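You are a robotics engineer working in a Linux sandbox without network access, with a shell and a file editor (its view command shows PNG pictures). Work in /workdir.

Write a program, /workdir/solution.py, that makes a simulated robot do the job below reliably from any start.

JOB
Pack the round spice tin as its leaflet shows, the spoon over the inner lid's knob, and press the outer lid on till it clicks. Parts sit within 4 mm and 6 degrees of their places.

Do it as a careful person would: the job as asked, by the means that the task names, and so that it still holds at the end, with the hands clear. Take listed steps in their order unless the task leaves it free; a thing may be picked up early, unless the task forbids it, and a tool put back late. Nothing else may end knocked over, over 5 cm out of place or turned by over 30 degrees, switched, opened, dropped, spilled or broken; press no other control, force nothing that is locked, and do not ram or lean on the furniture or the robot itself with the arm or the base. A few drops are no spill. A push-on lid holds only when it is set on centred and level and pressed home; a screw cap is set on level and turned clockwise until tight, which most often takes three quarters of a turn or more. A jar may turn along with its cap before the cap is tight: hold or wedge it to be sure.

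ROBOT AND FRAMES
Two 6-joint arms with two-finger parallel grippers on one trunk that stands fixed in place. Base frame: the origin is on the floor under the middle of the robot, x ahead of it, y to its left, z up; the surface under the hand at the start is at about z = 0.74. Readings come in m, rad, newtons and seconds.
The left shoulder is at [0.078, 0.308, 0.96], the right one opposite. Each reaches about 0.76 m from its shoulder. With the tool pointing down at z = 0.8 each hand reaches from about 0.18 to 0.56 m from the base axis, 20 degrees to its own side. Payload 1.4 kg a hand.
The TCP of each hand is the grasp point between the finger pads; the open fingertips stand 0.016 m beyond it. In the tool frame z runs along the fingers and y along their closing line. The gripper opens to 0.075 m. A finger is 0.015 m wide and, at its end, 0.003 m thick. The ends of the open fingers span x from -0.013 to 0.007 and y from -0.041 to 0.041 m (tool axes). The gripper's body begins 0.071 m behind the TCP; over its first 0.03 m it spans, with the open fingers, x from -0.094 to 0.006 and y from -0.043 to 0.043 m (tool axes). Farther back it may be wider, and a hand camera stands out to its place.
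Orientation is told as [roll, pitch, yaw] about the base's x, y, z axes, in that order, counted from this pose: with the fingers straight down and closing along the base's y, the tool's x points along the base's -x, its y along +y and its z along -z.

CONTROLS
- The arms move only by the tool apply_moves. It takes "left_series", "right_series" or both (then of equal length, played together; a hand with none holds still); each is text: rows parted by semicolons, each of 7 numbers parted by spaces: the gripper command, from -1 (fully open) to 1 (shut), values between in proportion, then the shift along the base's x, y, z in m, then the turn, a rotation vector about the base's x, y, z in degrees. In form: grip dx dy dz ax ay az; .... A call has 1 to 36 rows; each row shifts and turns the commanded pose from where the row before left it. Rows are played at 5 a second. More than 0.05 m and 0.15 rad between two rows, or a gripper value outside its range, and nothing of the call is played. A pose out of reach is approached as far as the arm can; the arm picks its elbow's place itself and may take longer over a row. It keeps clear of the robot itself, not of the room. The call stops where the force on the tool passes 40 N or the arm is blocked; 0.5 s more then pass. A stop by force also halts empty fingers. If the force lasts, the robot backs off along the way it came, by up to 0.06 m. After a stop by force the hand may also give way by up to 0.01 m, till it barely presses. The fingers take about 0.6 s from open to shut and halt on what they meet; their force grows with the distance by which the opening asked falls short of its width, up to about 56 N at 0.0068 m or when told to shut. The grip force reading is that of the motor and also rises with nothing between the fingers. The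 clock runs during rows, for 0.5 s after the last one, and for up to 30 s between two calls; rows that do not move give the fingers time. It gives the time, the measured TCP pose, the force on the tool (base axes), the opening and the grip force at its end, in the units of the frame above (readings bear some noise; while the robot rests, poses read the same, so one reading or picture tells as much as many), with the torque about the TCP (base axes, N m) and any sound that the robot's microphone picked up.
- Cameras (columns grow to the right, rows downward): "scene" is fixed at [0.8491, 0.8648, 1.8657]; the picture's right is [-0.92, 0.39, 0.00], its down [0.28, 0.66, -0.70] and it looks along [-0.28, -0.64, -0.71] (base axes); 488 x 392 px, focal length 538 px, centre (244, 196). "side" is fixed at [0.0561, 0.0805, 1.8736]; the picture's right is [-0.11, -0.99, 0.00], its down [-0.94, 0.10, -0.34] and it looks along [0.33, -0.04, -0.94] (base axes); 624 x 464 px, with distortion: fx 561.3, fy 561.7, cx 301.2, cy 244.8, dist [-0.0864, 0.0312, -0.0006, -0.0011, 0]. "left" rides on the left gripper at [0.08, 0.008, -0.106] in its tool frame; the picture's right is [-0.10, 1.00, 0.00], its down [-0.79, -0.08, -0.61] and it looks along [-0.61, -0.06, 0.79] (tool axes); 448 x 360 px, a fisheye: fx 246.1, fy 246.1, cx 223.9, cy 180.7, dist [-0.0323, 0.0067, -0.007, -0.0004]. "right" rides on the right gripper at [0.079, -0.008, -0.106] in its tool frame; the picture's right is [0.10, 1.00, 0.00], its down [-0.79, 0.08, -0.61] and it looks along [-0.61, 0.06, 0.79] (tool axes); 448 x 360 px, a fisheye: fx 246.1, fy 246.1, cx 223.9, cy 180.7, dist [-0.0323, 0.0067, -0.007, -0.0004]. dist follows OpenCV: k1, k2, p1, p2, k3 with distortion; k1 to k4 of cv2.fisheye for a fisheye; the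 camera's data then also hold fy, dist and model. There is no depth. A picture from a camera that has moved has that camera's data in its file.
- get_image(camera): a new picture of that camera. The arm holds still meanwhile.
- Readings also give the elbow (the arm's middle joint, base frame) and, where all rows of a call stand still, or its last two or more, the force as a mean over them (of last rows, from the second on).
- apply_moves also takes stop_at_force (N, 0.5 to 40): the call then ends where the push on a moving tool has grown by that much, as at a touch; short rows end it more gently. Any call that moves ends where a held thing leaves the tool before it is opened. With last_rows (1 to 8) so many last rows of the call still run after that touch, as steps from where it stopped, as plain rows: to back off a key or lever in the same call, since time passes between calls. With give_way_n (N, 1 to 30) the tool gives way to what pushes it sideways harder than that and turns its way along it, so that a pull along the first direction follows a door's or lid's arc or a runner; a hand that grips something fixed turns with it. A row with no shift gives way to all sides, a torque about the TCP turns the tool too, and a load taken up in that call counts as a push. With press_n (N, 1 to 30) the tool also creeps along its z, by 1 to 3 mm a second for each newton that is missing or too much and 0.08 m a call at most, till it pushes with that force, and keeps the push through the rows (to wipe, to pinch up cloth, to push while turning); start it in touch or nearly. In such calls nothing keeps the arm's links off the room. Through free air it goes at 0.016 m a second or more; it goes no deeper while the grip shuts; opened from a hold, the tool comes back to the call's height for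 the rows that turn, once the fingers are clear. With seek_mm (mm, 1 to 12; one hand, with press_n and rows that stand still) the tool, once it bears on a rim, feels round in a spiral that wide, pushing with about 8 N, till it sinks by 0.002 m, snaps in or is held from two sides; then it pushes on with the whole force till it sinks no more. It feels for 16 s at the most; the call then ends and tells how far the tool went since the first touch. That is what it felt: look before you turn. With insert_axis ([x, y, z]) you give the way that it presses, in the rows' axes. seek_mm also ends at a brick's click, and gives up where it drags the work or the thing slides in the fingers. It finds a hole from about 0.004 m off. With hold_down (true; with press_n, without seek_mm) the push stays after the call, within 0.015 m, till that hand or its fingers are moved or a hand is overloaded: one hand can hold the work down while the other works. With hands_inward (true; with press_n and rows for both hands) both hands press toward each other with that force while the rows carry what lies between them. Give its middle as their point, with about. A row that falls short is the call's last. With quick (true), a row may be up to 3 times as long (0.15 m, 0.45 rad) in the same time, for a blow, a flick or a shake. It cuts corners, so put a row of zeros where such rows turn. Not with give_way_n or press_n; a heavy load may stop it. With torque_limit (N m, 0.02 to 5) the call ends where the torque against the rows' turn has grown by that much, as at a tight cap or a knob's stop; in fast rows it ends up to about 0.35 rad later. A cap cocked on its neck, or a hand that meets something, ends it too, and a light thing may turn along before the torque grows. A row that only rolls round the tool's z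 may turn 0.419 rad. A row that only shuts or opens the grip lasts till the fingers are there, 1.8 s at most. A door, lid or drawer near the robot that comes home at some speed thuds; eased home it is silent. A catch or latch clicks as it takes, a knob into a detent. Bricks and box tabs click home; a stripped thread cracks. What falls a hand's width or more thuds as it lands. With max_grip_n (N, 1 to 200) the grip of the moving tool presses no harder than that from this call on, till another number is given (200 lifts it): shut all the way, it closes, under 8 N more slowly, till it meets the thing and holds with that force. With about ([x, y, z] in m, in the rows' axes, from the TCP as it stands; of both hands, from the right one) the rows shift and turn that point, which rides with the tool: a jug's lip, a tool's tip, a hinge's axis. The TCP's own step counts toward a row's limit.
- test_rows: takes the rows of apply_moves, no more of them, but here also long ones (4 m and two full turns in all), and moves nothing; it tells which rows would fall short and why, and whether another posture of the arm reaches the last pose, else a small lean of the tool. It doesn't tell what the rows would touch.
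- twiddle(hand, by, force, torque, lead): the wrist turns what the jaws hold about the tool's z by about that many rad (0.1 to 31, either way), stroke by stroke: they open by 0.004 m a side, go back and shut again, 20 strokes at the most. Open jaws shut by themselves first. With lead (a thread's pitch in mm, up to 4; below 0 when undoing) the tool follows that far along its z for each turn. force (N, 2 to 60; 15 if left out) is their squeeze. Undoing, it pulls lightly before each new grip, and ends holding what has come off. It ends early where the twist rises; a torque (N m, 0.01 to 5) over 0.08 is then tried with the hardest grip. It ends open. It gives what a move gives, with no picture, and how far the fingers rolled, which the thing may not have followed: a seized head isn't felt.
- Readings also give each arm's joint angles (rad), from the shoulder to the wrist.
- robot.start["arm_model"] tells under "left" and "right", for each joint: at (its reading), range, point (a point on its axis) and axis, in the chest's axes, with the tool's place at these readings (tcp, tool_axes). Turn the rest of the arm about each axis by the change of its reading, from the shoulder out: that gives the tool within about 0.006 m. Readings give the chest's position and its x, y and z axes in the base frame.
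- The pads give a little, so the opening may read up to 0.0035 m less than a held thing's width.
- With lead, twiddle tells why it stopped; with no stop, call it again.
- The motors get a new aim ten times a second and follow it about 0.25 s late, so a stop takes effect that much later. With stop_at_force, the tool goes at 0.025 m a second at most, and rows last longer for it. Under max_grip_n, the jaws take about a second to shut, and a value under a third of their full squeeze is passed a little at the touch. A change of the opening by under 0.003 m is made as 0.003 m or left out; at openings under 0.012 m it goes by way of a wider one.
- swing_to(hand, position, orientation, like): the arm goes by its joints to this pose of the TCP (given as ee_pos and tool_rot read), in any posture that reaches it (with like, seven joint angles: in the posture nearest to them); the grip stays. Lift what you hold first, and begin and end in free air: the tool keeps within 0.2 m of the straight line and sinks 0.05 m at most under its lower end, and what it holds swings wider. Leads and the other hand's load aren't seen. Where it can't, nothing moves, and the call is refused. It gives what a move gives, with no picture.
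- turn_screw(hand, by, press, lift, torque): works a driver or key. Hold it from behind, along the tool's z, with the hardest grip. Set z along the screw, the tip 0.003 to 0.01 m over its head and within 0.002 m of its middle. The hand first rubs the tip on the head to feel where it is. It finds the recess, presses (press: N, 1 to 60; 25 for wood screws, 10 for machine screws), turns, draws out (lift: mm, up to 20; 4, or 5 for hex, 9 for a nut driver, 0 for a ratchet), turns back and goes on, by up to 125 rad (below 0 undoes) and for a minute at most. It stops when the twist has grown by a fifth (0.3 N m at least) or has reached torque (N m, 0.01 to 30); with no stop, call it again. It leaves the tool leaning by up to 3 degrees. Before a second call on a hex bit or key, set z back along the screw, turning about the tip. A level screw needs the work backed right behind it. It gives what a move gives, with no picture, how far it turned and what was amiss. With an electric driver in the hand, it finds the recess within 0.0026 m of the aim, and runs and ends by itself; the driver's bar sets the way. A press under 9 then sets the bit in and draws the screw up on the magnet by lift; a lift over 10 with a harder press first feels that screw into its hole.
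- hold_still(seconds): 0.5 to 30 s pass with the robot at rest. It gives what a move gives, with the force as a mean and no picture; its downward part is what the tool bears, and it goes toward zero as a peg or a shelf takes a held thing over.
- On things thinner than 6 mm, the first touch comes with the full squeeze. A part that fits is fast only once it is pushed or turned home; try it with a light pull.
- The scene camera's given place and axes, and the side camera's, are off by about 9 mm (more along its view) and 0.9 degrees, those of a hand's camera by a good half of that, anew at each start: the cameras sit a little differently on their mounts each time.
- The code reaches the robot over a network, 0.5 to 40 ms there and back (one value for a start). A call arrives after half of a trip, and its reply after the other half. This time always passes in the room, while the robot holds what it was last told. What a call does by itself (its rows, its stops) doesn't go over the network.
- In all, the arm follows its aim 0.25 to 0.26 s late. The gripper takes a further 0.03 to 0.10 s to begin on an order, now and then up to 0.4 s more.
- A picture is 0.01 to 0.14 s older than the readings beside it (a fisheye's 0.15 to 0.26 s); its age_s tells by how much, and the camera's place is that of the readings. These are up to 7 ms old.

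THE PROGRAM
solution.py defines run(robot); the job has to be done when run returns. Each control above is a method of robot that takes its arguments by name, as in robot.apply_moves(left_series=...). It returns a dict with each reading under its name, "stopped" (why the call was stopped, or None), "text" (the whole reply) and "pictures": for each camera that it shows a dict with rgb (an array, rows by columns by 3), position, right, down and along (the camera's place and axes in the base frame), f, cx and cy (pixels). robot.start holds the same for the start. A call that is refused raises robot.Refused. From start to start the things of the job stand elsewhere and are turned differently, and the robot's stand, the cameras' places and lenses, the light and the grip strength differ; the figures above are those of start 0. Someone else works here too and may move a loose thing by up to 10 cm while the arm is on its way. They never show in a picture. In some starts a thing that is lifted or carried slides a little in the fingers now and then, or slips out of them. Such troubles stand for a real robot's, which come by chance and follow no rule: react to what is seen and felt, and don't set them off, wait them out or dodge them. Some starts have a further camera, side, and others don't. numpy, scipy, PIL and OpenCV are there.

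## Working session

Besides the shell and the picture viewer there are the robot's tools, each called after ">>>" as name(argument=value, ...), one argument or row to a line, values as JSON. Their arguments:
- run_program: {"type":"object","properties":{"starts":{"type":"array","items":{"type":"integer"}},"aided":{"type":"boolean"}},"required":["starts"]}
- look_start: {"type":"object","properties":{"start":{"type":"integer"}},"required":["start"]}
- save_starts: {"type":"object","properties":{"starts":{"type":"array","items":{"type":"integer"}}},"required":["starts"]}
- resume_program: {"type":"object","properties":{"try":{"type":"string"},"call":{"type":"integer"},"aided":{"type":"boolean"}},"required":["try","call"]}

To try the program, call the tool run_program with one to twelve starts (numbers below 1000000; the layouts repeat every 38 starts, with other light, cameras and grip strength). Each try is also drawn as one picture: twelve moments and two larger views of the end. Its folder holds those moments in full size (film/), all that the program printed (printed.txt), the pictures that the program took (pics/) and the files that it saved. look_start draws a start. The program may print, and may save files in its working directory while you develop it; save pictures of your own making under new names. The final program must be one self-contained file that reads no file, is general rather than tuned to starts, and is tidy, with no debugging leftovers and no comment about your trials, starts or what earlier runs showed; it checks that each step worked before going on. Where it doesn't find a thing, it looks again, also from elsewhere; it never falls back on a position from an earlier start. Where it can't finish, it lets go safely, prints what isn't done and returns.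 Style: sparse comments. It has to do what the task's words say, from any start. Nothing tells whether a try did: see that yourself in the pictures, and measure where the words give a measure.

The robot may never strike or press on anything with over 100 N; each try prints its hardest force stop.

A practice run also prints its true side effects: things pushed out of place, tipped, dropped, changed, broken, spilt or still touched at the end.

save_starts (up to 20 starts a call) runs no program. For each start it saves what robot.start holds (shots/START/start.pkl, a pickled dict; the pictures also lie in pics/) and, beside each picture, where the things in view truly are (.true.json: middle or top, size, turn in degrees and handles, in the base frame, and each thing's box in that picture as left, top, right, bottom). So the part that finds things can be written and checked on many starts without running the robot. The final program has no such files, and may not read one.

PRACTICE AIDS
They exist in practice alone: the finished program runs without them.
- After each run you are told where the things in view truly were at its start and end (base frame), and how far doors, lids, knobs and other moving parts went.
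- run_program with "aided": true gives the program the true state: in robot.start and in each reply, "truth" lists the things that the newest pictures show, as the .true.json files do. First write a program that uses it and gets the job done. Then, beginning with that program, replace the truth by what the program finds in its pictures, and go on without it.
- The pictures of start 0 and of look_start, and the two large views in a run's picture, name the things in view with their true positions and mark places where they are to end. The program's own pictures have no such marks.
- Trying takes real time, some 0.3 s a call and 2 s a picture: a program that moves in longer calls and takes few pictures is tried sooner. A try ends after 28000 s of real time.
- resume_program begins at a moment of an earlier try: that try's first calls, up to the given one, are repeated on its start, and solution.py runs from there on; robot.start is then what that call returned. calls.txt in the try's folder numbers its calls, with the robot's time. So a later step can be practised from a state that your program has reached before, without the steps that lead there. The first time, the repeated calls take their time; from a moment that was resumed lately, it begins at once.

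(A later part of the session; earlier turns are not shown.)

View /workdir/view/a.png

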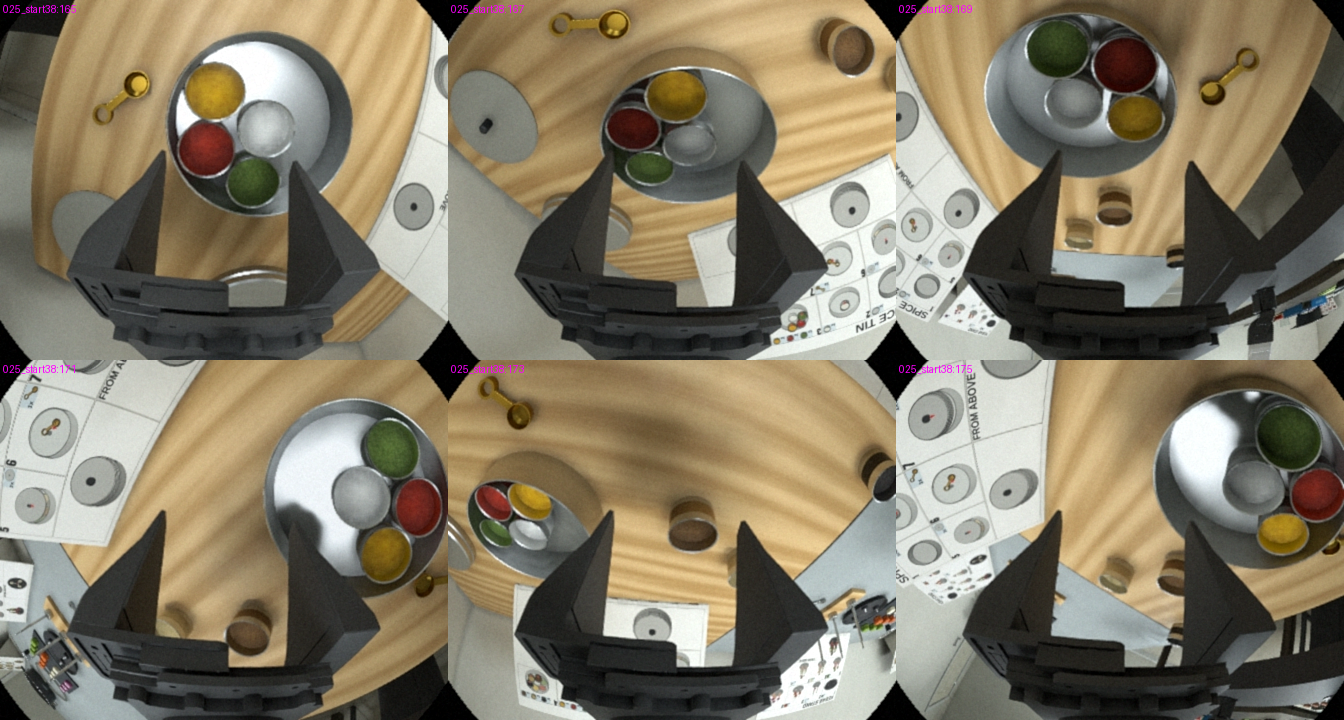

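```bash
cd /workdir; wc -l src/*.py; cat src/55_scene.py
```

```text
    18 src/00_head.py
   134 src/10_geometry.py
   288 src/20_picture.py
   260 src/30_belief.py
   219 src/40_arm.py
   183 src/50_view.py
   293 src/55_scene.py
   218 src/60_plan.py
   257 src/70_job.py
   213 src/80_pack.py
    10 src/90_run.py
  2093 total

# ---------------------------------------------------------------- finding things

NAMES = ["tin", *SPICES, "inner lid", "spoon", "outer lid"]
COLOUR_SPREAD = np.array([0.25, 0.12, 0.08])


def colour_distances(colour):
    return {name: norm((usual - colour) / COLOUR_SPREAD) for name, (usual, _) in SPICES.items()}


class Scene:
    """Finds the things in the hands' pictures and keeps track of them."""

    def __init__(self, robot):
        self.robot, self.belief = robot, Belief()
        self.arms = {hand: Arm(robot, self.belief, hand) for hand in SIDE}
        self.arms["left"].other, self.arms["right"].other = self.arms["right"], self.arms["left"]
        self.tin, self.inner, self.outer, self.spoon, self.leaflet, self.trial = (
            Thing(self.belief, name, shape) for name, shape in (
                ("tin", TIN), ("inner lid", INNER_LID), ("outer lid", OUTER_LID), ("spoon", SPOON),
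                ("leaflet", LEAFLET), ("trial", TIN)))
        self.things, self.cups = [self.tin, self.inner, self.outer, self.spoon], []
        self.spices, self.last_places, self.numbers, self.leaflet_votes = {}, {}, itertools.count(1), 0.0
        # The corners of the rectangle that is known to be table. It grows to take in every part seen on it.
        self.table = np.array([[0.30, -0.45], [0.56, 0.17]])
        self.pictures = {hand: Picture(robot.start["pictures"][hand]) for hand in SIDE}

    def named(self, name):
        return self.spices.get(name) or next((thing for thing in self.things if thing.name == name), None)

    def get(self, name):
        """The thing of this name, if it is known where it is."""
        thing = self.named(name)
        return thing if thing and thing.known and (thing.carrier or not thing.doubted) else None

    def picture(self, arm):
        self.pictures[arm.hand] = Picture(self.robot.get_image(camera=arm.hand)["pictures"][arm.hand])
        return self.pictures[arm.hand]

    def look(self, arm, search=False):
        picture = self.picture(arm)
        view = View(arm, picture, self.things)
        unsure = [arm.hand] * bool(self.belief.spread(arm.hand)[3:5].max() > 0.03)
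        unsure += [thing.name for thing in (self.tin, self.spoon) if thing.known and not thing.turn_known]
        view.learn([thing for thing in self.things if not thing.astray], *unsure[:1])
        for thing in self.things:
            if thing.astray:
                continue
            if thing is arm.load and view.match.get(thing, 1) < 0.55:
                view.refit(thing, slack(0.004, 0.004, 0.1, 0.15))
            elif view.misses(thing):
                view.refit(thing, slack(0.005, yaw=self.turn_spread(thing, 0.01)))
            if view.confirms(thing) or view.misses(thing):
                thing.doubted = view.misses(thing)
                thing.sightings = 0 if thing.doubted else thing.sightings + (view.match[thing] > 0.6)
        if search or any(thing.known and thing.doubted and not thing.carrier for thing in self.things):
            self.find_discs(view)
            self.find_cups(view)
            self.find_spoon(view)
        for cup in self.cups:
            eye = cup.pose.into(view.camera.p) - CUP_HEIGHT * UP
            plain = unit(eye)[2] > 0.55 and norm(eye) > 0.17 and not cup.carrier and not cup.fallen
            if plain and view.confirms(cup) and view.share[cup] > 0.8:
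                cup.colours.append((view.spice_colour(cup.pose), view.match[cup] / norm(eye) ** 2))
        self.name_cups()
        for name in filter(self.get, NAMES):
            thing = self.get(name)
            self.last_places[name] = thing.xy
            if thing.sightings > 1 and not thing.carrier and not thing.fallen and view.confirms(thing):
                self.take_in(thing)
        picture.fields = {}
        return view

    def take_in(self, thing):
        corners = np.vstack([self.table, thing.hull[:, :2]])
        self.table = np.array([corners.min(0), corners.max(0)])

    def grasped(self, arm, thing, grip):
        pose, across = thing.pose, arm.pose.R[:, 1]
        if thing.shape is not SPOON:
            ahead = unit(np.cross(across, pose.R[:, 2]))
            pose = Pose(pose.p, np.stack([ahead, across, np.cross(ahead, across)], 1))
        shift = across * arm.pose.into(pose.out(grip.point))[1]
        thing.put(pose.moved(-shift), [0.0015, 0.001, 0.0015, 0.02, 0.03, 0.15 * (thing.shape is SPOON) + 1e-5],
                  arm, thing.fallen)
        arm.load, arm.held_width = thing, arm.width

    def released(self, arm, z, carrier):
        thing, pose, arm.load = arm.load, arm.load.pose, None
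        spread = slack(0.0015 + 0.015 * tilt(pose.R), 0.0004, 0.003, 0.1 * (thing.shape is SPOON))
        thing.put(Pose(at(pose.p, z), rz(bearing(pose.R[:, 0]))), spread, carrier)
        thing.sightings = 0 if carrier else thing.sightings

    def lose(self, thing):
        """It is no longer known where the thing is, and what is packed nearby has to be seen again."""
        place = thing.xy
        for name in filter(lambda name: self.named(name) is thing, NAMES):
            self.last_places[name] = place
            self.spices.pop(name, None)
        thing.rest = thing.carrier = None
        if thing in self.cups:
            self.forget(thing)
        for other in self.things:
            if other.carrier is self.tin and norm(other.xy - place) < 0.15:
                other.sightings = 0
                other.loosen(slack(0.002, yaw=self.turn_spread(other, 0.002)))

    def in_tin(self, xy):
        return self.tin.known and norm(xy - self.tin.xy) < TIN.radius

    def turn_spread(self, thing, shift):
        """How far a thing may have turned that has shifted so far; nil if it is round and looks the same."""
        if thing.shape is SPOON:
            return 0.15
        return min(3 * shift, 0.15) * any(t.carrier is thing and norm(t.rest.p[:2]) > 0.02 for t in self.things)

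    @staticmethod
    def anywhere(thing):
        return slack(0.1, 0.0003, 0.002, 0.3 * (thing.shape is SPOON))

    def wanted(self, view, thing):
        return not thing.carrier and not view.confirms(thing)

    def vacant(self, view, xy, radius, hollow=False):
        """No thing that is packed or that the picture confirms is in the way; for the tin, its contents are not."""
        others = [t for t in self.things if t.known and not self.wanted(view, t) and not isinstance(t.carrier, Arm)
                  and not (hollow and (t.carrier or t in self.cups and norm(t.xy - xy) < 0.07))]
        return all(norm(t.pose.out(np.array([x, 0, 0]))[:2] - xy) > r + radius - 0.012
                   for t in others for x, r, _, _ in t.shape.solids)

    def attempt(self, view, shape, pose, reach, share=0.5):
        """How well a thing of this shape fits near the pose, if that share of it is in sight."""
        self.trial.shape = shape
        self.trial.put(pose, self.anywhere(self.trial))
        parts = view.parts([self.trial])
        if view.share[self.trial] < share or len(parts) < shape.telling:
            return 0.0
        fit = view.fit(parts, None, reach)
        return (fit.matches[self.trial] + fit.weakest[self.trial]) / 2 - 0.01 * max(fit.strain - 8, 0)

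    def accept(self, view, thing, pose, reach):
        if thing is self.tin and thing.known:
            self.shift_tin(pose.p[:2])
        else:
            thing.put(pose, self.anywhere(thing))
        view.learn([thing], None, reach)
        thing.doubted, thing.sightings = not view.confirms(thing), 1

    def shift_tin(self, xy):
        """The tin is found elsewhere. Its contents came along, and may have been taken for other cups meanwhile."""
        shift = xy - self.tin.xy
        self.tin.loosen(slack(0.1, yaw=self.turn_spread(self.tin, norm(shift))))
        self.tin.rest = self.tin.rest.moved(at(shift, 0))
        for thing in list(self.things) if norm(shift) > 0.005 else ():
            if thing.carrier is self.tin:
                thing.doubted, thing.sightings = False, 0
                thing.loosen(slack(0.0015))
            elif thing in self.cups and not thing.carrier and not thing.fallen and self.in_tin(thing.xy):
                self.forget(thing)

    def find_discs(self, view):
        for _ in range(3):
            places, trials = view.places(0.006), []
            discs = [thing for thing in (self.tin, self.inner, self.outer) if self.wanted(view, thing)]
            tops = {thing: thing.shape.outlines[0].points[0, 2] * UP for thing in discs}
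            for disc in discs if len(places) else ():
                votes = view.votes([disc.shape.outlines[0].only(np.s_[::3])], places, 0.0, 3.0)
                for ray in view.camera.into(places[peaks(places, votes, 0.08, 0.05, 3)] + tops[disc]):
                    poses = {thing: Pose(view.ground(ray, TABLE + top[2]) - top) for thing, top in tops.items()}
                    trials += [(self.attempt(view, thing.shape, pose, 12), thing, pose) for thing, pose in poses.items()
                               if self.vacant(view, pose.p[:2], 0.085, hollow=thing is self.tin)]
            match, thing, pose = max(trials, key=lambda trial: trial[0], default=(0, None, None))
            if match < 0.7:
                return
            self.accept(view, thing, pose, 12)

    def find_cups(self, view):
        places = view.places(0.003)
        votes = view.votes([round_outline(0.027, 0.042, 20)], places, 0.0, 1.2)
        for ray in view.camera.into(places[peaks(places, votes, 0.22, 0.04, 12)] + CUP_HEIGHT * UP):
            floor = TABLE + FLOOR * self.in_tin(view.ground(ray, TABLE + CUP_HEIGHT)[:2])
            pose, behind = Pose(at(view.ground(ray, floor + CUP_HEIGHT), floor)), view.ground(ray, floor)
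            if not self.vacant(view, pose.p[:2], 0.028):
                continue
            # The foot of a cup behind can look like a rim.
            needed = 0.68 if self.vacant(view, behind[:2], 0.028) else 0.85
            colour = view.spice_colour(pose)
            name, distance = min(colour_distances(colour).items(), key=lambda item: item[1])
            if distance < 4 and self.attempt(view, CUPS[name], pose, 4, 0.6) > needed:
                for old in [c for c in self.cups if self.wanted(view, c) and norm(c.xy - pose.p[:2]) < 0.04]:
                    self.forget(old)
                self.accept(view, self.new_cup(name, colour), pose, 4)

    def new_cup(self, name, colour):
        cup = Thing(self.belief, f"cup {next(self.numbers)}", CUPS[name])
        cup.colours.append((colour, 1.0))
        self.cups.append(cup)
        self.things.append(cup)
        return cup

    def forget(self, cup):
        self.cups.remove(cup)
        self.things.remove(cup)

    def name_cups(self):
        """Give each spice that is still on the table the cup that suits its colour best."""
        used = {name: cup for name, cup in self.spices.items() if cup.carrier}
        cups = [cup for cup in self.cups if not cup.carrier]
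        names = [name for name in SPICES if name not in used]
        cost = np.zeros((len(cups), len(names)))
        for row, cup in zip(cost, cups):
            colours, weights = zip(*cup.colours)
            distance = colour_distances(np.average(colours, 0, weights))
            row[:] = [min(distance[name], 5) ** 2 + 8 / (1 + cup.sightings) for name in names]
        self.spices = {**used, **{names[j]: cups[i] for i, j in zip(*linear_sum_assignment(cost)) if cost[i, j] < 25}}
        for name, cup in self.spices.items():
            cup.shape = CUPS[name]
        for cup in cups:
            if cup.doubted and cup not in self.spices.values():
                self.forget(cup)

    def find_spoon(self, view):
        places = view.places(0.0025)
        if not self.wanted(view, self.spoon) or not len(places):
            return
        votes = view.votes([round_outline(0.0135, 0.011, 14)], places, 0.0, 1.2)
        ends = [places[k] for k in peaks(places, votes, 0.15, 0.012, 40) if self.vacant(view, places[k, :2], 0.02)]
        if not ends:
            return
        yaws = np.tile(np.radians(np.arange(0, 360, 3.0)), 2 * len(ends))
        rings = np.repeat(ends, 240, 0)
        rings[:, :2] -= along(yaws).T * np.tile(np.repeat([0.0, BOWL], 120), len(ends))[:, None]
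        votes = view.votes([SPOON.outlines[k].only(np.s_[::2]) for k in (0, 2, 4, 5)], rings, yaws, 1.2)
        poses = [Pose(rings[k], rz(yaws[k])) for k in peaks(rings, votes, 0.15, 0.02, 3)]
        poses += [pose @ Pose([BOWL, 0, 0], rz(np.pi)) for pose in poses[:1]]
        match, pose = max([(self.attempt(view, SPOON, pose, 4, 0.92), pose) for pose in poses
                           if view.shows_spoon(pose)], key=lambda trial: trial[0], default=(0, None))
        if match > 0.55:
            self.accept(view, self.spoon, pose, 4)

    def find_fallen(self, views, name, xy, reach):
        """The support and the pose, lying or propped up near xy, that these pictures show best."""
        shape, random = CUPS.get(name) or self.named(name).shape, np.random.default_rng(0)
        n, middle = int(4000 + reach ** 2 * 1.2e6), shape.hull.mean(0)
        standing = [t for t in self.things if t.known and t is not self.named(name)]
        cups = np.reshape([t.hull.mean(0) for t in standing if t in self.cups and t.trusted], (-1, 3))
        # Half of the guesses are poses at rest: a cup on its side or mouth, anything else flat on the tin.
        at_rest = np.arange(n) % 2 == 0
        if name in SPICES:
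            leans = np.where(at_rest, random.choice([1.52] * 7 + [np.pi], n), random.uniform(0, 1.9, n))
        else:
            leans = np.where(at_rest, 0.0, random.uniform(0, 0.5, n))
        heights = np.where(at_rest, 0.05 * (name not in SPICES), random.uniform(0, 0.06, n))
        ways_out, ways_down, yaws = random.uniform(0, 2 * np.pi, (3, n))
        # Each guess holds the middle's x and y, the height above the table, the lean about x and y, and the yaw.
        guesses = np.c_[xy + (reach * np.sqrt(random.random(n)) * along(ways_out)).T, heights,
                        (leans * along(ways_down)).T, yaws]
        for blur, kept, spread in ((3.5, 500, 1), (3.5, 300, 0.7), (2.5, 150, 0.5), (2.5, 80, 0.4), (1.5, 40, 0.25),
                                   (1.0, 20, 0.12), (1.0, 1, 0)):
            propped = sum(np.linalg.norm(guesses[:, :2] - t.xy, axis=1) < t.shape.radius + shape.radius / 2
                          for t in standing)
            guesses[:, 2] = np.maximum(guesses[:, 2], 0) * (propped > 0)
            R = Rotation.from_rotvec(guesses[:, 3:] * [1, 1, 0]) * Rotation.from_rotvec(guesses[:, 3:] * UP)
            R = R.as_matrix()
            middles = np.c_[guesses[:, :2], TABLE + guesses[:, 2] - ((shape.hull - middle) @ R[:, 2].T).min(0)]
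            votes = np.mean([view.support(shape, middles - R @ middle, R, blur) for view in views], 0)
            votes[(np.linalg.norm(middles[:, None] - cups, axis=2) < 0.036).any(1)] = -1
            best = np.argsort(-votes)[:kept]
            children = np.repeat(guesses[best], 4000 // kept, 0)
            children += random.normal(0, spread, children.shape) * [0.005, 0.005, 0.005, 0.2, 0.2, 0.2]
            guesses = np.vstack([guesses[best], children])
        return votes[best[0]], Pose(middles[best[0]] - R[best[0]] @ middle, R[best[0]])

    def accept_fallen(self, views, name, pose):
        thing = self.named(name) or self.spices.setdefault(name, self.new_cup(name, SPICES[name][0]))
        if name in SPICES:
            # The ends of a cup have the same outline, but its mouth lies in the shade.
            def brightness(pose):
                return max(views, key=lambda view: unit(pose.into(view.camera.p))[2]).end_brightness(pose)

            flipped = pose @ Pose(0.043 * UP, rx(np.pi))
            pose = min(pose, flipped, key=brightness) if abs(pose.R[2, 2]) < 0.4 else pose
        thing.put(pose, slack(0.002, 0.002, 0.05, 0.05 * (thing.shape is SPOON)), fallen=True)
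        thing.doubted, thing.sightings = False, 2

    def find_leaflet(self, view):
        x, y, yaws = (a.ravel() for a in np.meshgrid(np.arange(0.5, 0.85, 0.008), np.arange(-0.3, 0.3, 0.012),
                                                     np.arange(-0.45, 0.46, 0.04)))
        places = np.stack([x, y, np.full(len(x), TABLE)], 1)
        votes = self.leaflet_votes = self.leaflet_votes + view.votes(LEAFLET.outlines, places, yaws, 2.5)
        if votes.max() > 0.12:
            self.leaflet.put(Pose(places[votes.argmax()], rz(yaws[votes.argmax()])), slack())
```

```bash
cd /workdir; cat src/50_view.py; cat src/30_belief.py
```

```text
# ---------------------------------------------------------------- looking

BEAM_FRONT, BEAM_BOTTOM, BEAM_TOP = 0.169, 0.802, 0.862


def in_sight(picture, camera, points, things):
    """Which points (base frame) a picture from this camera pose can show."""
    C = camera.into(points)
    clear = picture.shows(picture.pixels(C)) & (C[:, 2] > 0.01)
    share = np.clip((BEAM_TOP - points[:, 2]) / np.maximum(camera.p[2] - points[:, 2], 1e-3), 0, 1)
    clear &= points[:, 0] + share * (camera.p[0] - points[:, 0]) > BEAM_FRONT
    for thing in things:
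        if thing.known and clear.any():
            clear &= ~thing.hides(points, camera.p)
    return clear


def peaks(points, votes, least, apart, most):
    """Indices of the best votes, no two of them closer than apart."""
    votes, best = votes.copy(), []
    while len(best) < most and len(votes) and votes.max() > least:
        best.append(int(votes.argmax()))
        votes[np.linalg.norm(points - points[best[-1]], axis=1) < apart] = -1
    return best


class View:
    """One picture of a hand's camera, and the fit of the things' outlines to it."""

    def __init__(self, arm, picture, things):
        self.arm, self.picture, self.things, self.belief = arm, picture, things, arm.belief
        picture.cover_gripper(arm.mount, arm.width)
        self.match, self.share, self.camera = {}, {}, arm.pose @ arm.mount

    def parts(self, things):
        """The pieces of the things' outlines that are in sight."""
        parts, camera = [], self.camera
        for thing in things:
            if thing.known:
                pose, facing, shown = thing.pose, 0, 0
                others = [t for t in self.things if t is not thing and t.trusted]
                for outline in thing.outlines:
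                    faces = outline.faces(pose.into(camera.p))
                    clear = faces & in_sight(self.picture, camera, pose.out(outline.points), others)
                    facing, shown = facing + faces.sum() * outline.tells, shown + clear.sum() * outline.tells
                    if clear.sum() >= 6:
                        parts.append((thing, outline.only(clear)))
                self.share[thing] = shown / max(facing, 1)
        return parts

    def fit(self, parts, start=None, widest=12.0):
        i = self.belief.index(dict.fromkeys(self.arm.keys + [key for thing, _ in parts for key in thing.keys]))
        things = list(dict.fromkeys(thing for thing, _ in parts))

        def poses(x):
            values = self.belief.values(i, x)
            camera = (self.arm.pose_at(values) @ self.arm.mount).inv()
            seen = {thing: camera @ thing.pose_at(values) for thing in things}
            return [seen[thing] for thing, _ in parts]

        fit = Fit(self.picture, [outline for _, outline in parts], poses, self.belief.mean[i],
                  self.belief.covariance[np.ix_(i, i)], None if start is None else start[i], widest)
        fit.index, fit.state = i, self.belief.mean.copy()
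        fit.state[i] = fit.x
        fit.matches, fit.weakest, order = {}, {}, np.argsort(-fit.found / (fit.seen + 4))
        for thing in things:
            best = [k for k in order if parts[k][0] is thing and parts[k][1].tells][:thing.shape.telling]
            fit.matches[thing] = fit.found[best].sum() / max(fit.seen[best].sum(), 12)
            fit.weakest[thing] = min(fit.match[best], default=0.0)
        return fit

    def guesses(self, parts, key):
        """States to start a fit from, where the slot key is too uncertain for the fit to find its way."""
        i = self.belief.slots[key]
        root = np.linalg.cholesky(self.belief.covariance[np.ix_(i, i)])
        draws = np.random.default_rng(0).normal(0, 1.3, (3000, len(i))) @ root.T
        votes = np.zeros(len(draws))

        def seen(thing, change):
            values = self.belief.values(i, self.belief[key] + change)
            return (self.arm.pose_at(values) @ self.arm.mount).inv() @ thing.pose_at(values)

        for thing in dict.fromkeys(thing for thing, _ in parts if key in thing.keys + self.arm.keys):
            here, outlines = seen(thing, 0.0), [outline for t, outline in parts if t is thing]
            twists = draws @ np.array([twist_between(here, seen(thing, step)) for step in np.eye(len(i)) * 1e-4]) * 1e4
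            R = Rotation.from_rotvec(twists[:, 3:]).as_matrix() @ here.R
            votes += edge_votes(self.picture, outlines, here.p + twists[:, :3], R, 2.0)
        states = np.tile(self.belief.mean, (3, 1))
        states[:, i] += draws[np.argsort(-votes)[:3]]
        return states

    def learn(self, things, unsure=None, widest=12.0):
        """Fit what is in sight of these things, and take over what the outlines that match tell."""
        parts = self.parts(things)
        if not parts:
            return
        fits = [self.fit(parts, None, widest)]
        fits += [self.fit(parts, start, 6) for start in (self.guesses(parts, unsure) if unsure else [])]
        fit = max(fits, key=lambda f: f.found.sum() - 0.3 * f.strain)
        self.match.update(fit.matches)
        good = [part for part, match in zip(parts, fit.match) if match > 0.35 and self.confirms(part[0])]
        if good:
            fit = self.fit(good, fit.state, 2)
            self.belief.condition(fit.index, fit.x, fit.covariance)
            self.camera = self.arm.pose @ self.arm.mount

    def confirms(self, thing):
        return self.match.get(thing, 0.0) > 0.45

    def misses(self, thing):
        """The thing should show well and does not."""
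        if thing not in self.match or self.confirms(thing):
            return False
        eye = self.camera.p - thing.pose.out(thing.shape.height * UP)
        return self.share[thing] > 0.4 and norm(eye) < 0.42 and unit(eye)[2] > 0.3

    def refit(self, thing, spread):
        """Look for a thing that has shifted by about this spread."""
        kept = self.belief.mean.copy(), self.belief.covariance.copy(), self.match.get(thing, 0.0), self.camera
        thing.loosen(spread)
        self.learn([thing], thing.name)
        if self.match.get(thing, 0.0) < max(0.6, kept[2] + 0.15):
            self.belief.mean, self.belief.covariance, self.match[thing], self.camera = kept

    def places(self, step, z=TABLE):
        """A grid of the places on the table that the picture shows well enough."""
        camera = self.camera
        x, y = np.meshgrid(np.arange(0.16, 0.86, step), np.arange(-0.60, 0.38, step))
        points = np.stack([x.ravel(), y.ravel(), np.full(x.size, z)], 1)
        ray = camera.p - points
        points = points[(np.linalg.norm(ray, axis=1) < 0.48) & (unit(ray)[:, 2] > 0.58)]
        return points[in_sight(self.picture, camera, points + 0.02 * UP, [])]

    def ground(self, C, z):
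        """Where the ray through a point in the camera's frame meets the height z."""
        camera = self.camera
        ray = camera.R @ C
        return camera.p + ray * (z - camera.p[2]) / ray[2]

    def votes(self, outlines, places, yaws, blur):
        camera = self.camera
        R = camera.R.T @ Rotation.from_rotvec(np.multiply.outer(yaws, UP)).as_matrix()
        return edge_votes(self.picture, outlines, camera.into(places), R, blur)

    def colours(self, points):
        """The colour features of points on a thing, against those of the table around it."""
        def logs(where):
            uv = self.picture.pixels(self.camera.into(where))
            return np.log(sample(self.picture.smooth, uv) + 6) @ FEATURES, self.picture.shows(uv)

        table, shown = logs(at(points.mean(0), TABLE) + np.vstack([circle(r, 0.0, 36) for r in (0.06, 0.09, 0.12)]))
        return logs(points)[0] - np.median(table[shown] if shown.any() else table, axis=0)

    def likeness(self, colour):
        """For each pixel: how like it is to this colour, which is counted against the table's."""
        features, places = np.log(self.picture.smooth + 6) @ FEATURES, self.places(0.02)
        places = places[(places[:, 0] < 0.6) & in_sight(self.picture, self.camera, places, self.things)]
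        table = np.median(sample(features, self.picture.pixels(self.camera.into(places))), 0) if len(places) else 0.0
        return np.exp(-(((features - table - colour) / [0.7, 0.42, 0.35]) ** 2).sum(-1))

    def support(self, shape, p, R, blur):
        """How well the edges and colours show a fallen thing, for many poses at once."""
        p, R = self.camera.into(p), self.camera.R.T @ R
        votes = edge_votes(self.picture, shape.fallen, p, R, blur, turning=True) * (1 + blur) / 2
        return votes + sum(weight * patch_votes(self.picture, patch, self.likeness(colour), p, R)
                           for patch, colour, weight in shape.patches)

    def end_brightness(self, pose):
        """That of the end of a lying cup; if it is hidden, a value between a shaded mouth and a foot."""
        points = pose.out(CUP_MOUTH)
        shown = in_sight(self.picture, self.camera, points, self.things)
        return np.percentile(self.colours(points)[shown, 0], 25) if shown.any() else -0.68

    def spice_colour(self, pose):
        return np.median(self.colours(pose.out(CUP_MOUTH)), 0)

    def shows_spoon(self, pose):
        """Handle and bowl stand out from the table, which shows through the ring."""
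        brass = np.vstack([np.linspace([0.015, 0, 0.007], [0.038, 0, 0.007], 8), circle(0.005, 0.012, 8) + [BOWL, 0, 0]])
        brass, hole = (np.linalg.norm(self.colours(pose.out(points)) * [0.5, 1, 1], axis=1)
                       for points in (brass, circle(0.002, 0.004, 6)))
        return np.percentile(brass, 20) > max(0.2, np.median(hole))

# ---------------------------------------------------------------- what is known

class Belief:
    """One Gaussian over the arms' errors and the things' places, in named slots."""

    def __init__(self):
        self.mean, self.covariance, self.slots = np.zeros(0), np.zeros((0, 0)), {}

    def __getitem__(self, key):
        return self.mean[self.slots[key]]

    def spread(self, key):
        return np.sqrt(np.diag(self.covariance)[self.slots[key]])

    def reset(self, key, spread):
        if key not in self.slots:
            more = len(spread)
            self.slots[key] = len(self.mean) + np.arange(more)
            self.mean, self.covariance = np.pad(self.mean, (0, more)), np.pad(self.covariance, (0, more))
        self.fade(key, spread, 0.0)

    def fade(self, key, spread, keep=1.0):
        i = self.slots[key]
        keep = np.broadcast_to(keep, i.shape)
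        self.mean[i] *= keep
        self.covariance[i] *= keep[:, None]
        self.covariance[:, i] *= keep
        self.covariance[i, i] += np.square(spread)

    def index(self, keys):
        return np.concatenate([self.slots[key] for key in keys])

    def values(self, i, x):
        mean = self.mean.copy()
        mean[i] = x
        return {key: mean[slot] for key, slot in self.slots.items()}

    def condition(self, i, mean, covariance):
        before = self.covariance[np.ix_(i, i)]
        gain = np.linalg.solve(before, self.covariance[i]).T
        self.mean += gain @ (mean - self.mean[i])
        self.covariance += gain @ (covariance - before) @ gain.T
        self.covariance = (self.covariance + self.covariance.T) / 2


def slack(across=0.0, height=0.0, tilt=0.0, yaw=0.0):
    return np.maximum([across, across, height, tilt, tilt, yaw], 1e-5)


class Grip:
    """Where the fingertips take a thing: at (x, z) in its frame and so deep beyond that.

    turns are the hand's headings relative to the thing (any, if None), and pitches bounds its pitch.
    """

    def __init__(self, x, z, width, opening, force, turns=None, pitches=(-1.0, 1.0), depth=0.0, cost=0.0):
        self.point, self.width, self.opening, self.force = np.array([x, 0, z]), width, opening, force
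        self.turns, self.pitches, self.depth, self.cost = turns, pitches, depth, cost

    def hold(self, turned, pitch):
        """The tool's pose in the thing's frame."""
        R = tool_axes(turned, pitch)
        return Pose(self.point - R @ (FINGERTIP - self.depth * UP), R)


class Shape:
    """Edges to fit (on the table, in the hand, in the tin and fallen), of which so many have to match.

    The solids are upright cylinders (x, radius, bottom, top). A patch is a surface with its colour and weight.
    """

    def __init__(self, outlines, solids, grips=(), telling=1, held=None, fallen=None, patches=()):
        self.outlines, self.held, self.packed = outlines, held or outlines, outlines
        self.fallen = fallen or [Outline(o.points, o.tangents, o.outward, None, o.facing, o.blur) for o in outlines]
        self.solids, self.grips, self.telling, self.patches = solids, grips, telling, patches
        self.radius = max([x + radius for x, radius, _, _ in solids], default=0.0)
        self.height = max([top for _, _, _, top in solids], default=0.0)
        self.hull = np.reshape([circle(radius, z, 12) + [x, 0, 0] for x, radius, *ends in solids for z in ends], (-1, 3))


class Thing:
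    """A part: it stands on the table, or rides on its carrier (the tin or a hand)."""

    def __init__(self, belief, name, shape):
        self.belief, self.name, self.shape = belief, name, shape
        self.carrier = self.rest = None
        self.doubted, self.fallen, self.sightings, self.colours = False, False, 0, []

    @property
    def known(self):
        return self.rest is not None

    @property
    def astray(self):
        """It rides in a tin that is no longer where it was."""
        return isinstance(self.carrier, Thing) and self.carrier.doubted

    @property
    def trusted(self):
        return self.known and not (self.astray if self.carrier else self.doubted)

    @property
    def turn_known(self):
        return self.belief.spread(self.name)[5] < 0.06

    @property
    def outlines(self):
        if self.fallen:
            return self.shape.fallen
        if self.carrier is None:
            return self.shape.outlines
        return self.shape.held if isinstance(self.carrier, Arm) else self.shape.packed

    @property
    def keys(self):
        return [self.name] + (self.carrier.keys if self.carrier else [])

    def local_at(self, values):
        return self.rest @ Pose(values[self.name][:3], turn(values[self.name][3:]))

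    def pose_at(self, values):
        return self.carrier.pose_at(values) @ self.local_at(values) if self.carrier else self.local_at(values)

    @property
    def local(self):
        return self.local_at(self.belief)

    @property
    def pose(self):
        return self.pose_at(self.belief)

    @property
    def xy(self):
        return self.pose.p[:2]

    @property
    def frame(self):
        """The pose, without the turn about its own axis if the thing is round and stands."""
        return self.pose if self.shape is SPOON or self.fallen else Pose(self.pose.p)

    @property
    def hull(self):
        return self.pose.out(self.shape.hull)

    def put(self, pose, spread, carrier=None, fallen=False):
        self.carrier, self.rest, self.fallen = carrier, carrier.pose.inv() @ pose if carrier else pose, fallen
        self.belief.reset(self.name, spread)

    def loosen(self, spread):
        self.belief.fade(self.name, spread)

    def hides(self, points, eye):
        """Which of the points (base frame) this thing hides from the eye."""
        pose = self.pose
        P, E = pose.into(points), pose.into(eye)
        ray, hidden = E - P, np.zeros(len(P), bool)
        rise = np.maximum(ray[:, 2], 1e-6)
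        for x, radius, bottom, top in self.shape.solids:
            start = P[:, :2] - [x, 0]
            first, last = np.clip((bottom - P[:, 2]) / rise, 0, 1), np.clip((top - P[:, 2]) / rise, 0, 1)
            nearest = np.clip(-(start * ray[:, :2]).sum(1) / ((ray[:, :2] ** 2).sum(1) + 1e-12), first, last)
            through = np.linalg.norm(start + nearest[:, None] * ray[:, :2], axis=1) < radius + 0.0015
            if self.shape is TIN:
                leaves = np.linalg.norm(start + last[:, None] * ray[:, :2], axis=1) > radius - 0.003
                through = np.where(np.linalg.norm(start, axis=1) < radius, leaves, through)
            hidden |= through & (P[:, 2] < top - 0.002)
        return hidden


NEAR, FAR = (0.0, 1), (-1, 0.15)
FLOOR, TIN_INSIDE = 0.004, 0.088
TIN = Shape([round_outline(0.0902, 0.056, 140, contrast=(WARMER, (0.25, 0, 0)))], [(0, 0.090, 0, 0.056)])
# In the leaflet's order: the colour features against the table, and the contrast from the spice to steel.
SPICES = {"salt": ((0.2, -0.51, -0.14), None),
          "fenugreek": ((-0.6, -0.08, 0.67), (0.4, -0.3, -0.7)),
          "chilli": ((-0.8, 0.69, -0.92), (0.3, -0.6, 0.4)),
          "turmeric": ((-0.5, 1.16, 1.0), (0.1, -0.5, -0.35)),
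          "pepper": ((-1.15, -0.43, -0.16), (1, 0, 0)),
          "coriander": ((-0.2, -0.08, 0.05), (0.8, -1, -0.4)),
          "cumin": ((-0.8, 0.13, -0.05), (0.8, -0.6, -0.1))}
CUP_RADIUS, CUP_HEIGHT = 0.028, 0.042
CUP_MOUTH = np.vstack([circle(radius, CUP_HEIGHT, 12) for radius in (0.006, 0.013, 0.019)])
CUP_GRIP = Grip(0, 0.035, 0.055, OPEN, 30)
SIDE_GRIPS = [Grip(0, z, 0.054, OPEN, 30, pitches=(-3, 4), depth=0.008, cost=cost) for z, cost in ((0.024, 0), (0.034, 2))]


def cup_from_all_sides():
    """The edges of the band, of the rim and of the foot, and the flanks."""
    radial = circle(1.0, 0.0, 32)

    def ring(radius, z, way, normals, least):
        return Outline(circle(radius, z, 32), np.cross(UP, radial), np.tile(way, (32, 1)), facing=(least, 1), normals=normals)

    flanks = np.vstack([circle(0.0267, z, 32) for z in (0.008, 0.018, 0.027, 0.036)])
    return [ring(0.0267, 0.0306, UP, [radial], 0.2), ring(0.0267, 0.014, -UP, [radial], 0.2),
            ring(0.0275, CUP_HEIGHT, UP, [radial, UP], 0.0), ring(0.0252, 0.001, -UP, [radial, -UP], 0.0),
            Outline(flanks, np.tile(UP, (128, 1)), np.tile(radial, (4, 1)), facing=(-0.1, 0.1))]


def flat_patch(radius, z):
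    return round_outline(radius, z, 12, facing=(0.6, 1), normals=[UP])


def cup_shape(colour, to_steel):
    """The rim from inside and outside, and the edges of the coloured band."""
    def rim(radius, contrast, **kind):
        return round_outline(radius, CUP_HEIGHT, 48, contrast=contrast, **kind)

    if to_steel is None:
        edges = [rim(0.0278, WARMER), rim(0.0278, DARKER)]
        held = edges + [rim(0.0274, None, thin=True)]
        to_steel = (-0.5, 1, 0)
    else:
        edges = held = [rim(0.0265, to_steel, blur=-0.85), rim(0.0278, WARMER, facing=(-1, 0))]
    if to_steel[0] > 0.5:
        # Under the hand the far rim mirrors the black gripper and looks as dark as the spice.
        held = [rim(0.0265, to_steel, blur=-0.85, facing=(-0.4, 1)), rim(0.0278, to_steel, facing=(-1, -0.6))]
    band = [round_outline(0.0267, z, 40, contrast=tuple(sign * c for c in to_steel), facing=(0.3, 1), tells=False)
            for z, sign in ((0.0306, -1), (0.014, 1))]
    patches = [(round_outline(0.0267, 0.0223, 24, facing=(0.3, 1)), np.add(colour, [0.2, 0, 0]), 0.5),
               (flat_patch(0.015, CUP_HEIGHT), np.add(colour, [-0.3, 0, 0]), 0.1)]
    shape = Shape(edges + band, [(0, CUP_RADIUS, 0, CUP_HEIGHT)], [CUP_GRIP], 1, held + band, cup_from_all_sides(), patches)
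    shape.packed = (held if len(held) > len(edges) else edges) + band
    return shape


CUPS = {name: cup_shape(*looks) for name, looks in SPICES.items()}
BLACK = (-1.2, -0.5, -0.15)
INNER_LID = Shape([round_outline(0.0862, 0.0033, 120, contrast=WARMER, blur=-0.3),
                   round_outline(0.0076, 0.003, 20, contrast=BRIGHTER, facing=NEAR, blur=-0.5),
                   round_outline(0.0078, 0.0205, 20, contrast=BRIGHTER, facing=FAR, blur=-0.2)],
                  [(0, 0.086, 0, 0.003), (0, 0.0075, 0, 0.022)], [Grip(0, 0.008, 0.015, 0.042, 45)], 3,
                  patches=[(flat_patch(0.004, 0.02), BLACK, 0.15)])
INNER_LID.packed = [round_outline(0.0862, 0.002, 120, contrast=DARKER)] + INNER_LID.outlines[1:]
OUTER_LID = Shape([round_outline(0.0898, 0.0249, 100, contrast=WARMER, facing=(-0.45, 1), blur=-0.25),
                   round_outline(0.0872, 0.0286, 100, facing=(-1, -0.45), blur=-0.1),
                   round_outline(0.0935, 0.0122, 100, contrast=WARMER, facing=(-0.1, 1)),
                   round_outline(0.0150, 0.0487, 32, contrast=BRIGHTER, facing=FAR)],
                  [(0, 0.094, 0, 0.012), (0, 0.090, 0, 0.030), (0, 0.015, 0, 0.050)], [Grip(0, 0.036, 0.030, 0.058, 56)], 3,
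                  patches=[(flat_patch(0.011, 0.049), BLACK, 0.15)])
BOWL, BRASS = 0.055, (-0.75, 1.1, 0.76)
ENDWISE = np.radians([0, 25, -25, 50, -50, 180, 155, -155, 130, -130])
CROSSWISE = np.radians([62, -62, 118, -118])
SPOON = Shape([round_outline(0.0127, 0.008, 32, facing=FAR), round_outline(0.0127, 0.0, 32, facing=NEAR, blur=-0.5),
               round_outline(-0.009, 0.008, 24, facing=FAR, blur=0.6), round_outline(-0.009, 0.001, 24, facing=NEAR),
               round_outline(0.0141, 0.014, 32, BOWL, facing=(-1, 0.4)),
               straight_outline([[(0.015, y, 0.006), (0.039, y, 0.006), (0, np.sign(y), 0)]
                                 for y in (-0.0047, 0.0047)], 0.002, blur=0.45)],
              [(0, 0.0125, 0, 0.008), (0.027, 0.014, 0, 0.002), (BOWL, 0.015, 0, 0.014)],
              [Grip(0.024, 0.002, 0.009, 0.030, 45, [0.0], (-0.01, 0.8)),
               Grip(0.027, 0.002, 0.009, 0.030, 45, [np.pi], (-0.2, 0.55)),
               Grip(BOWL, 0.006, 0.028, 0.050, 30, ENDWISE, cost=1.5), Grip(0, 0.002, 0.025, 0.047, 30, ENDWISE, cost=1.0),
               Grip(BOWL, 0.006, 0.028, 0.056, 30, CROSSWISE, cost=6), Grip(0, 0.002, 0.025, 0.056, 30, CROSSWISE, cost=5)], 5,
              patches=[(straight_outline([[(0.012, 0, 0.007), (0.064, 0, 0.007), UP]], 0.004, facing=(0.3, 1)), BRASS, 0.25)])
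# The leaflet's frame has its origin in the middle of the lower edge and x pointing into the stand.
LEAFLET_HALF, LEAFLET_DEPTH, LEAFLET_HEIGHT = 0.21, 0.193, 0.265
LEAFLET = Shape([straight_outline([[(0, -LEAFLET_HALF, 0.003), (0, LEAFLET_HALF, 0.003), (-1, 0, 0)]] + [
    [(0, y, 0.003), (LEAFLET_DEPTH / 2, y, LEAFLET_HEIGHT / 2), (0, np.sign(y), 0)]
    for y in (-LEAFLET_HALF, LEAFLET_HALF)], 0.012, contrast=WARMER)], [])
```

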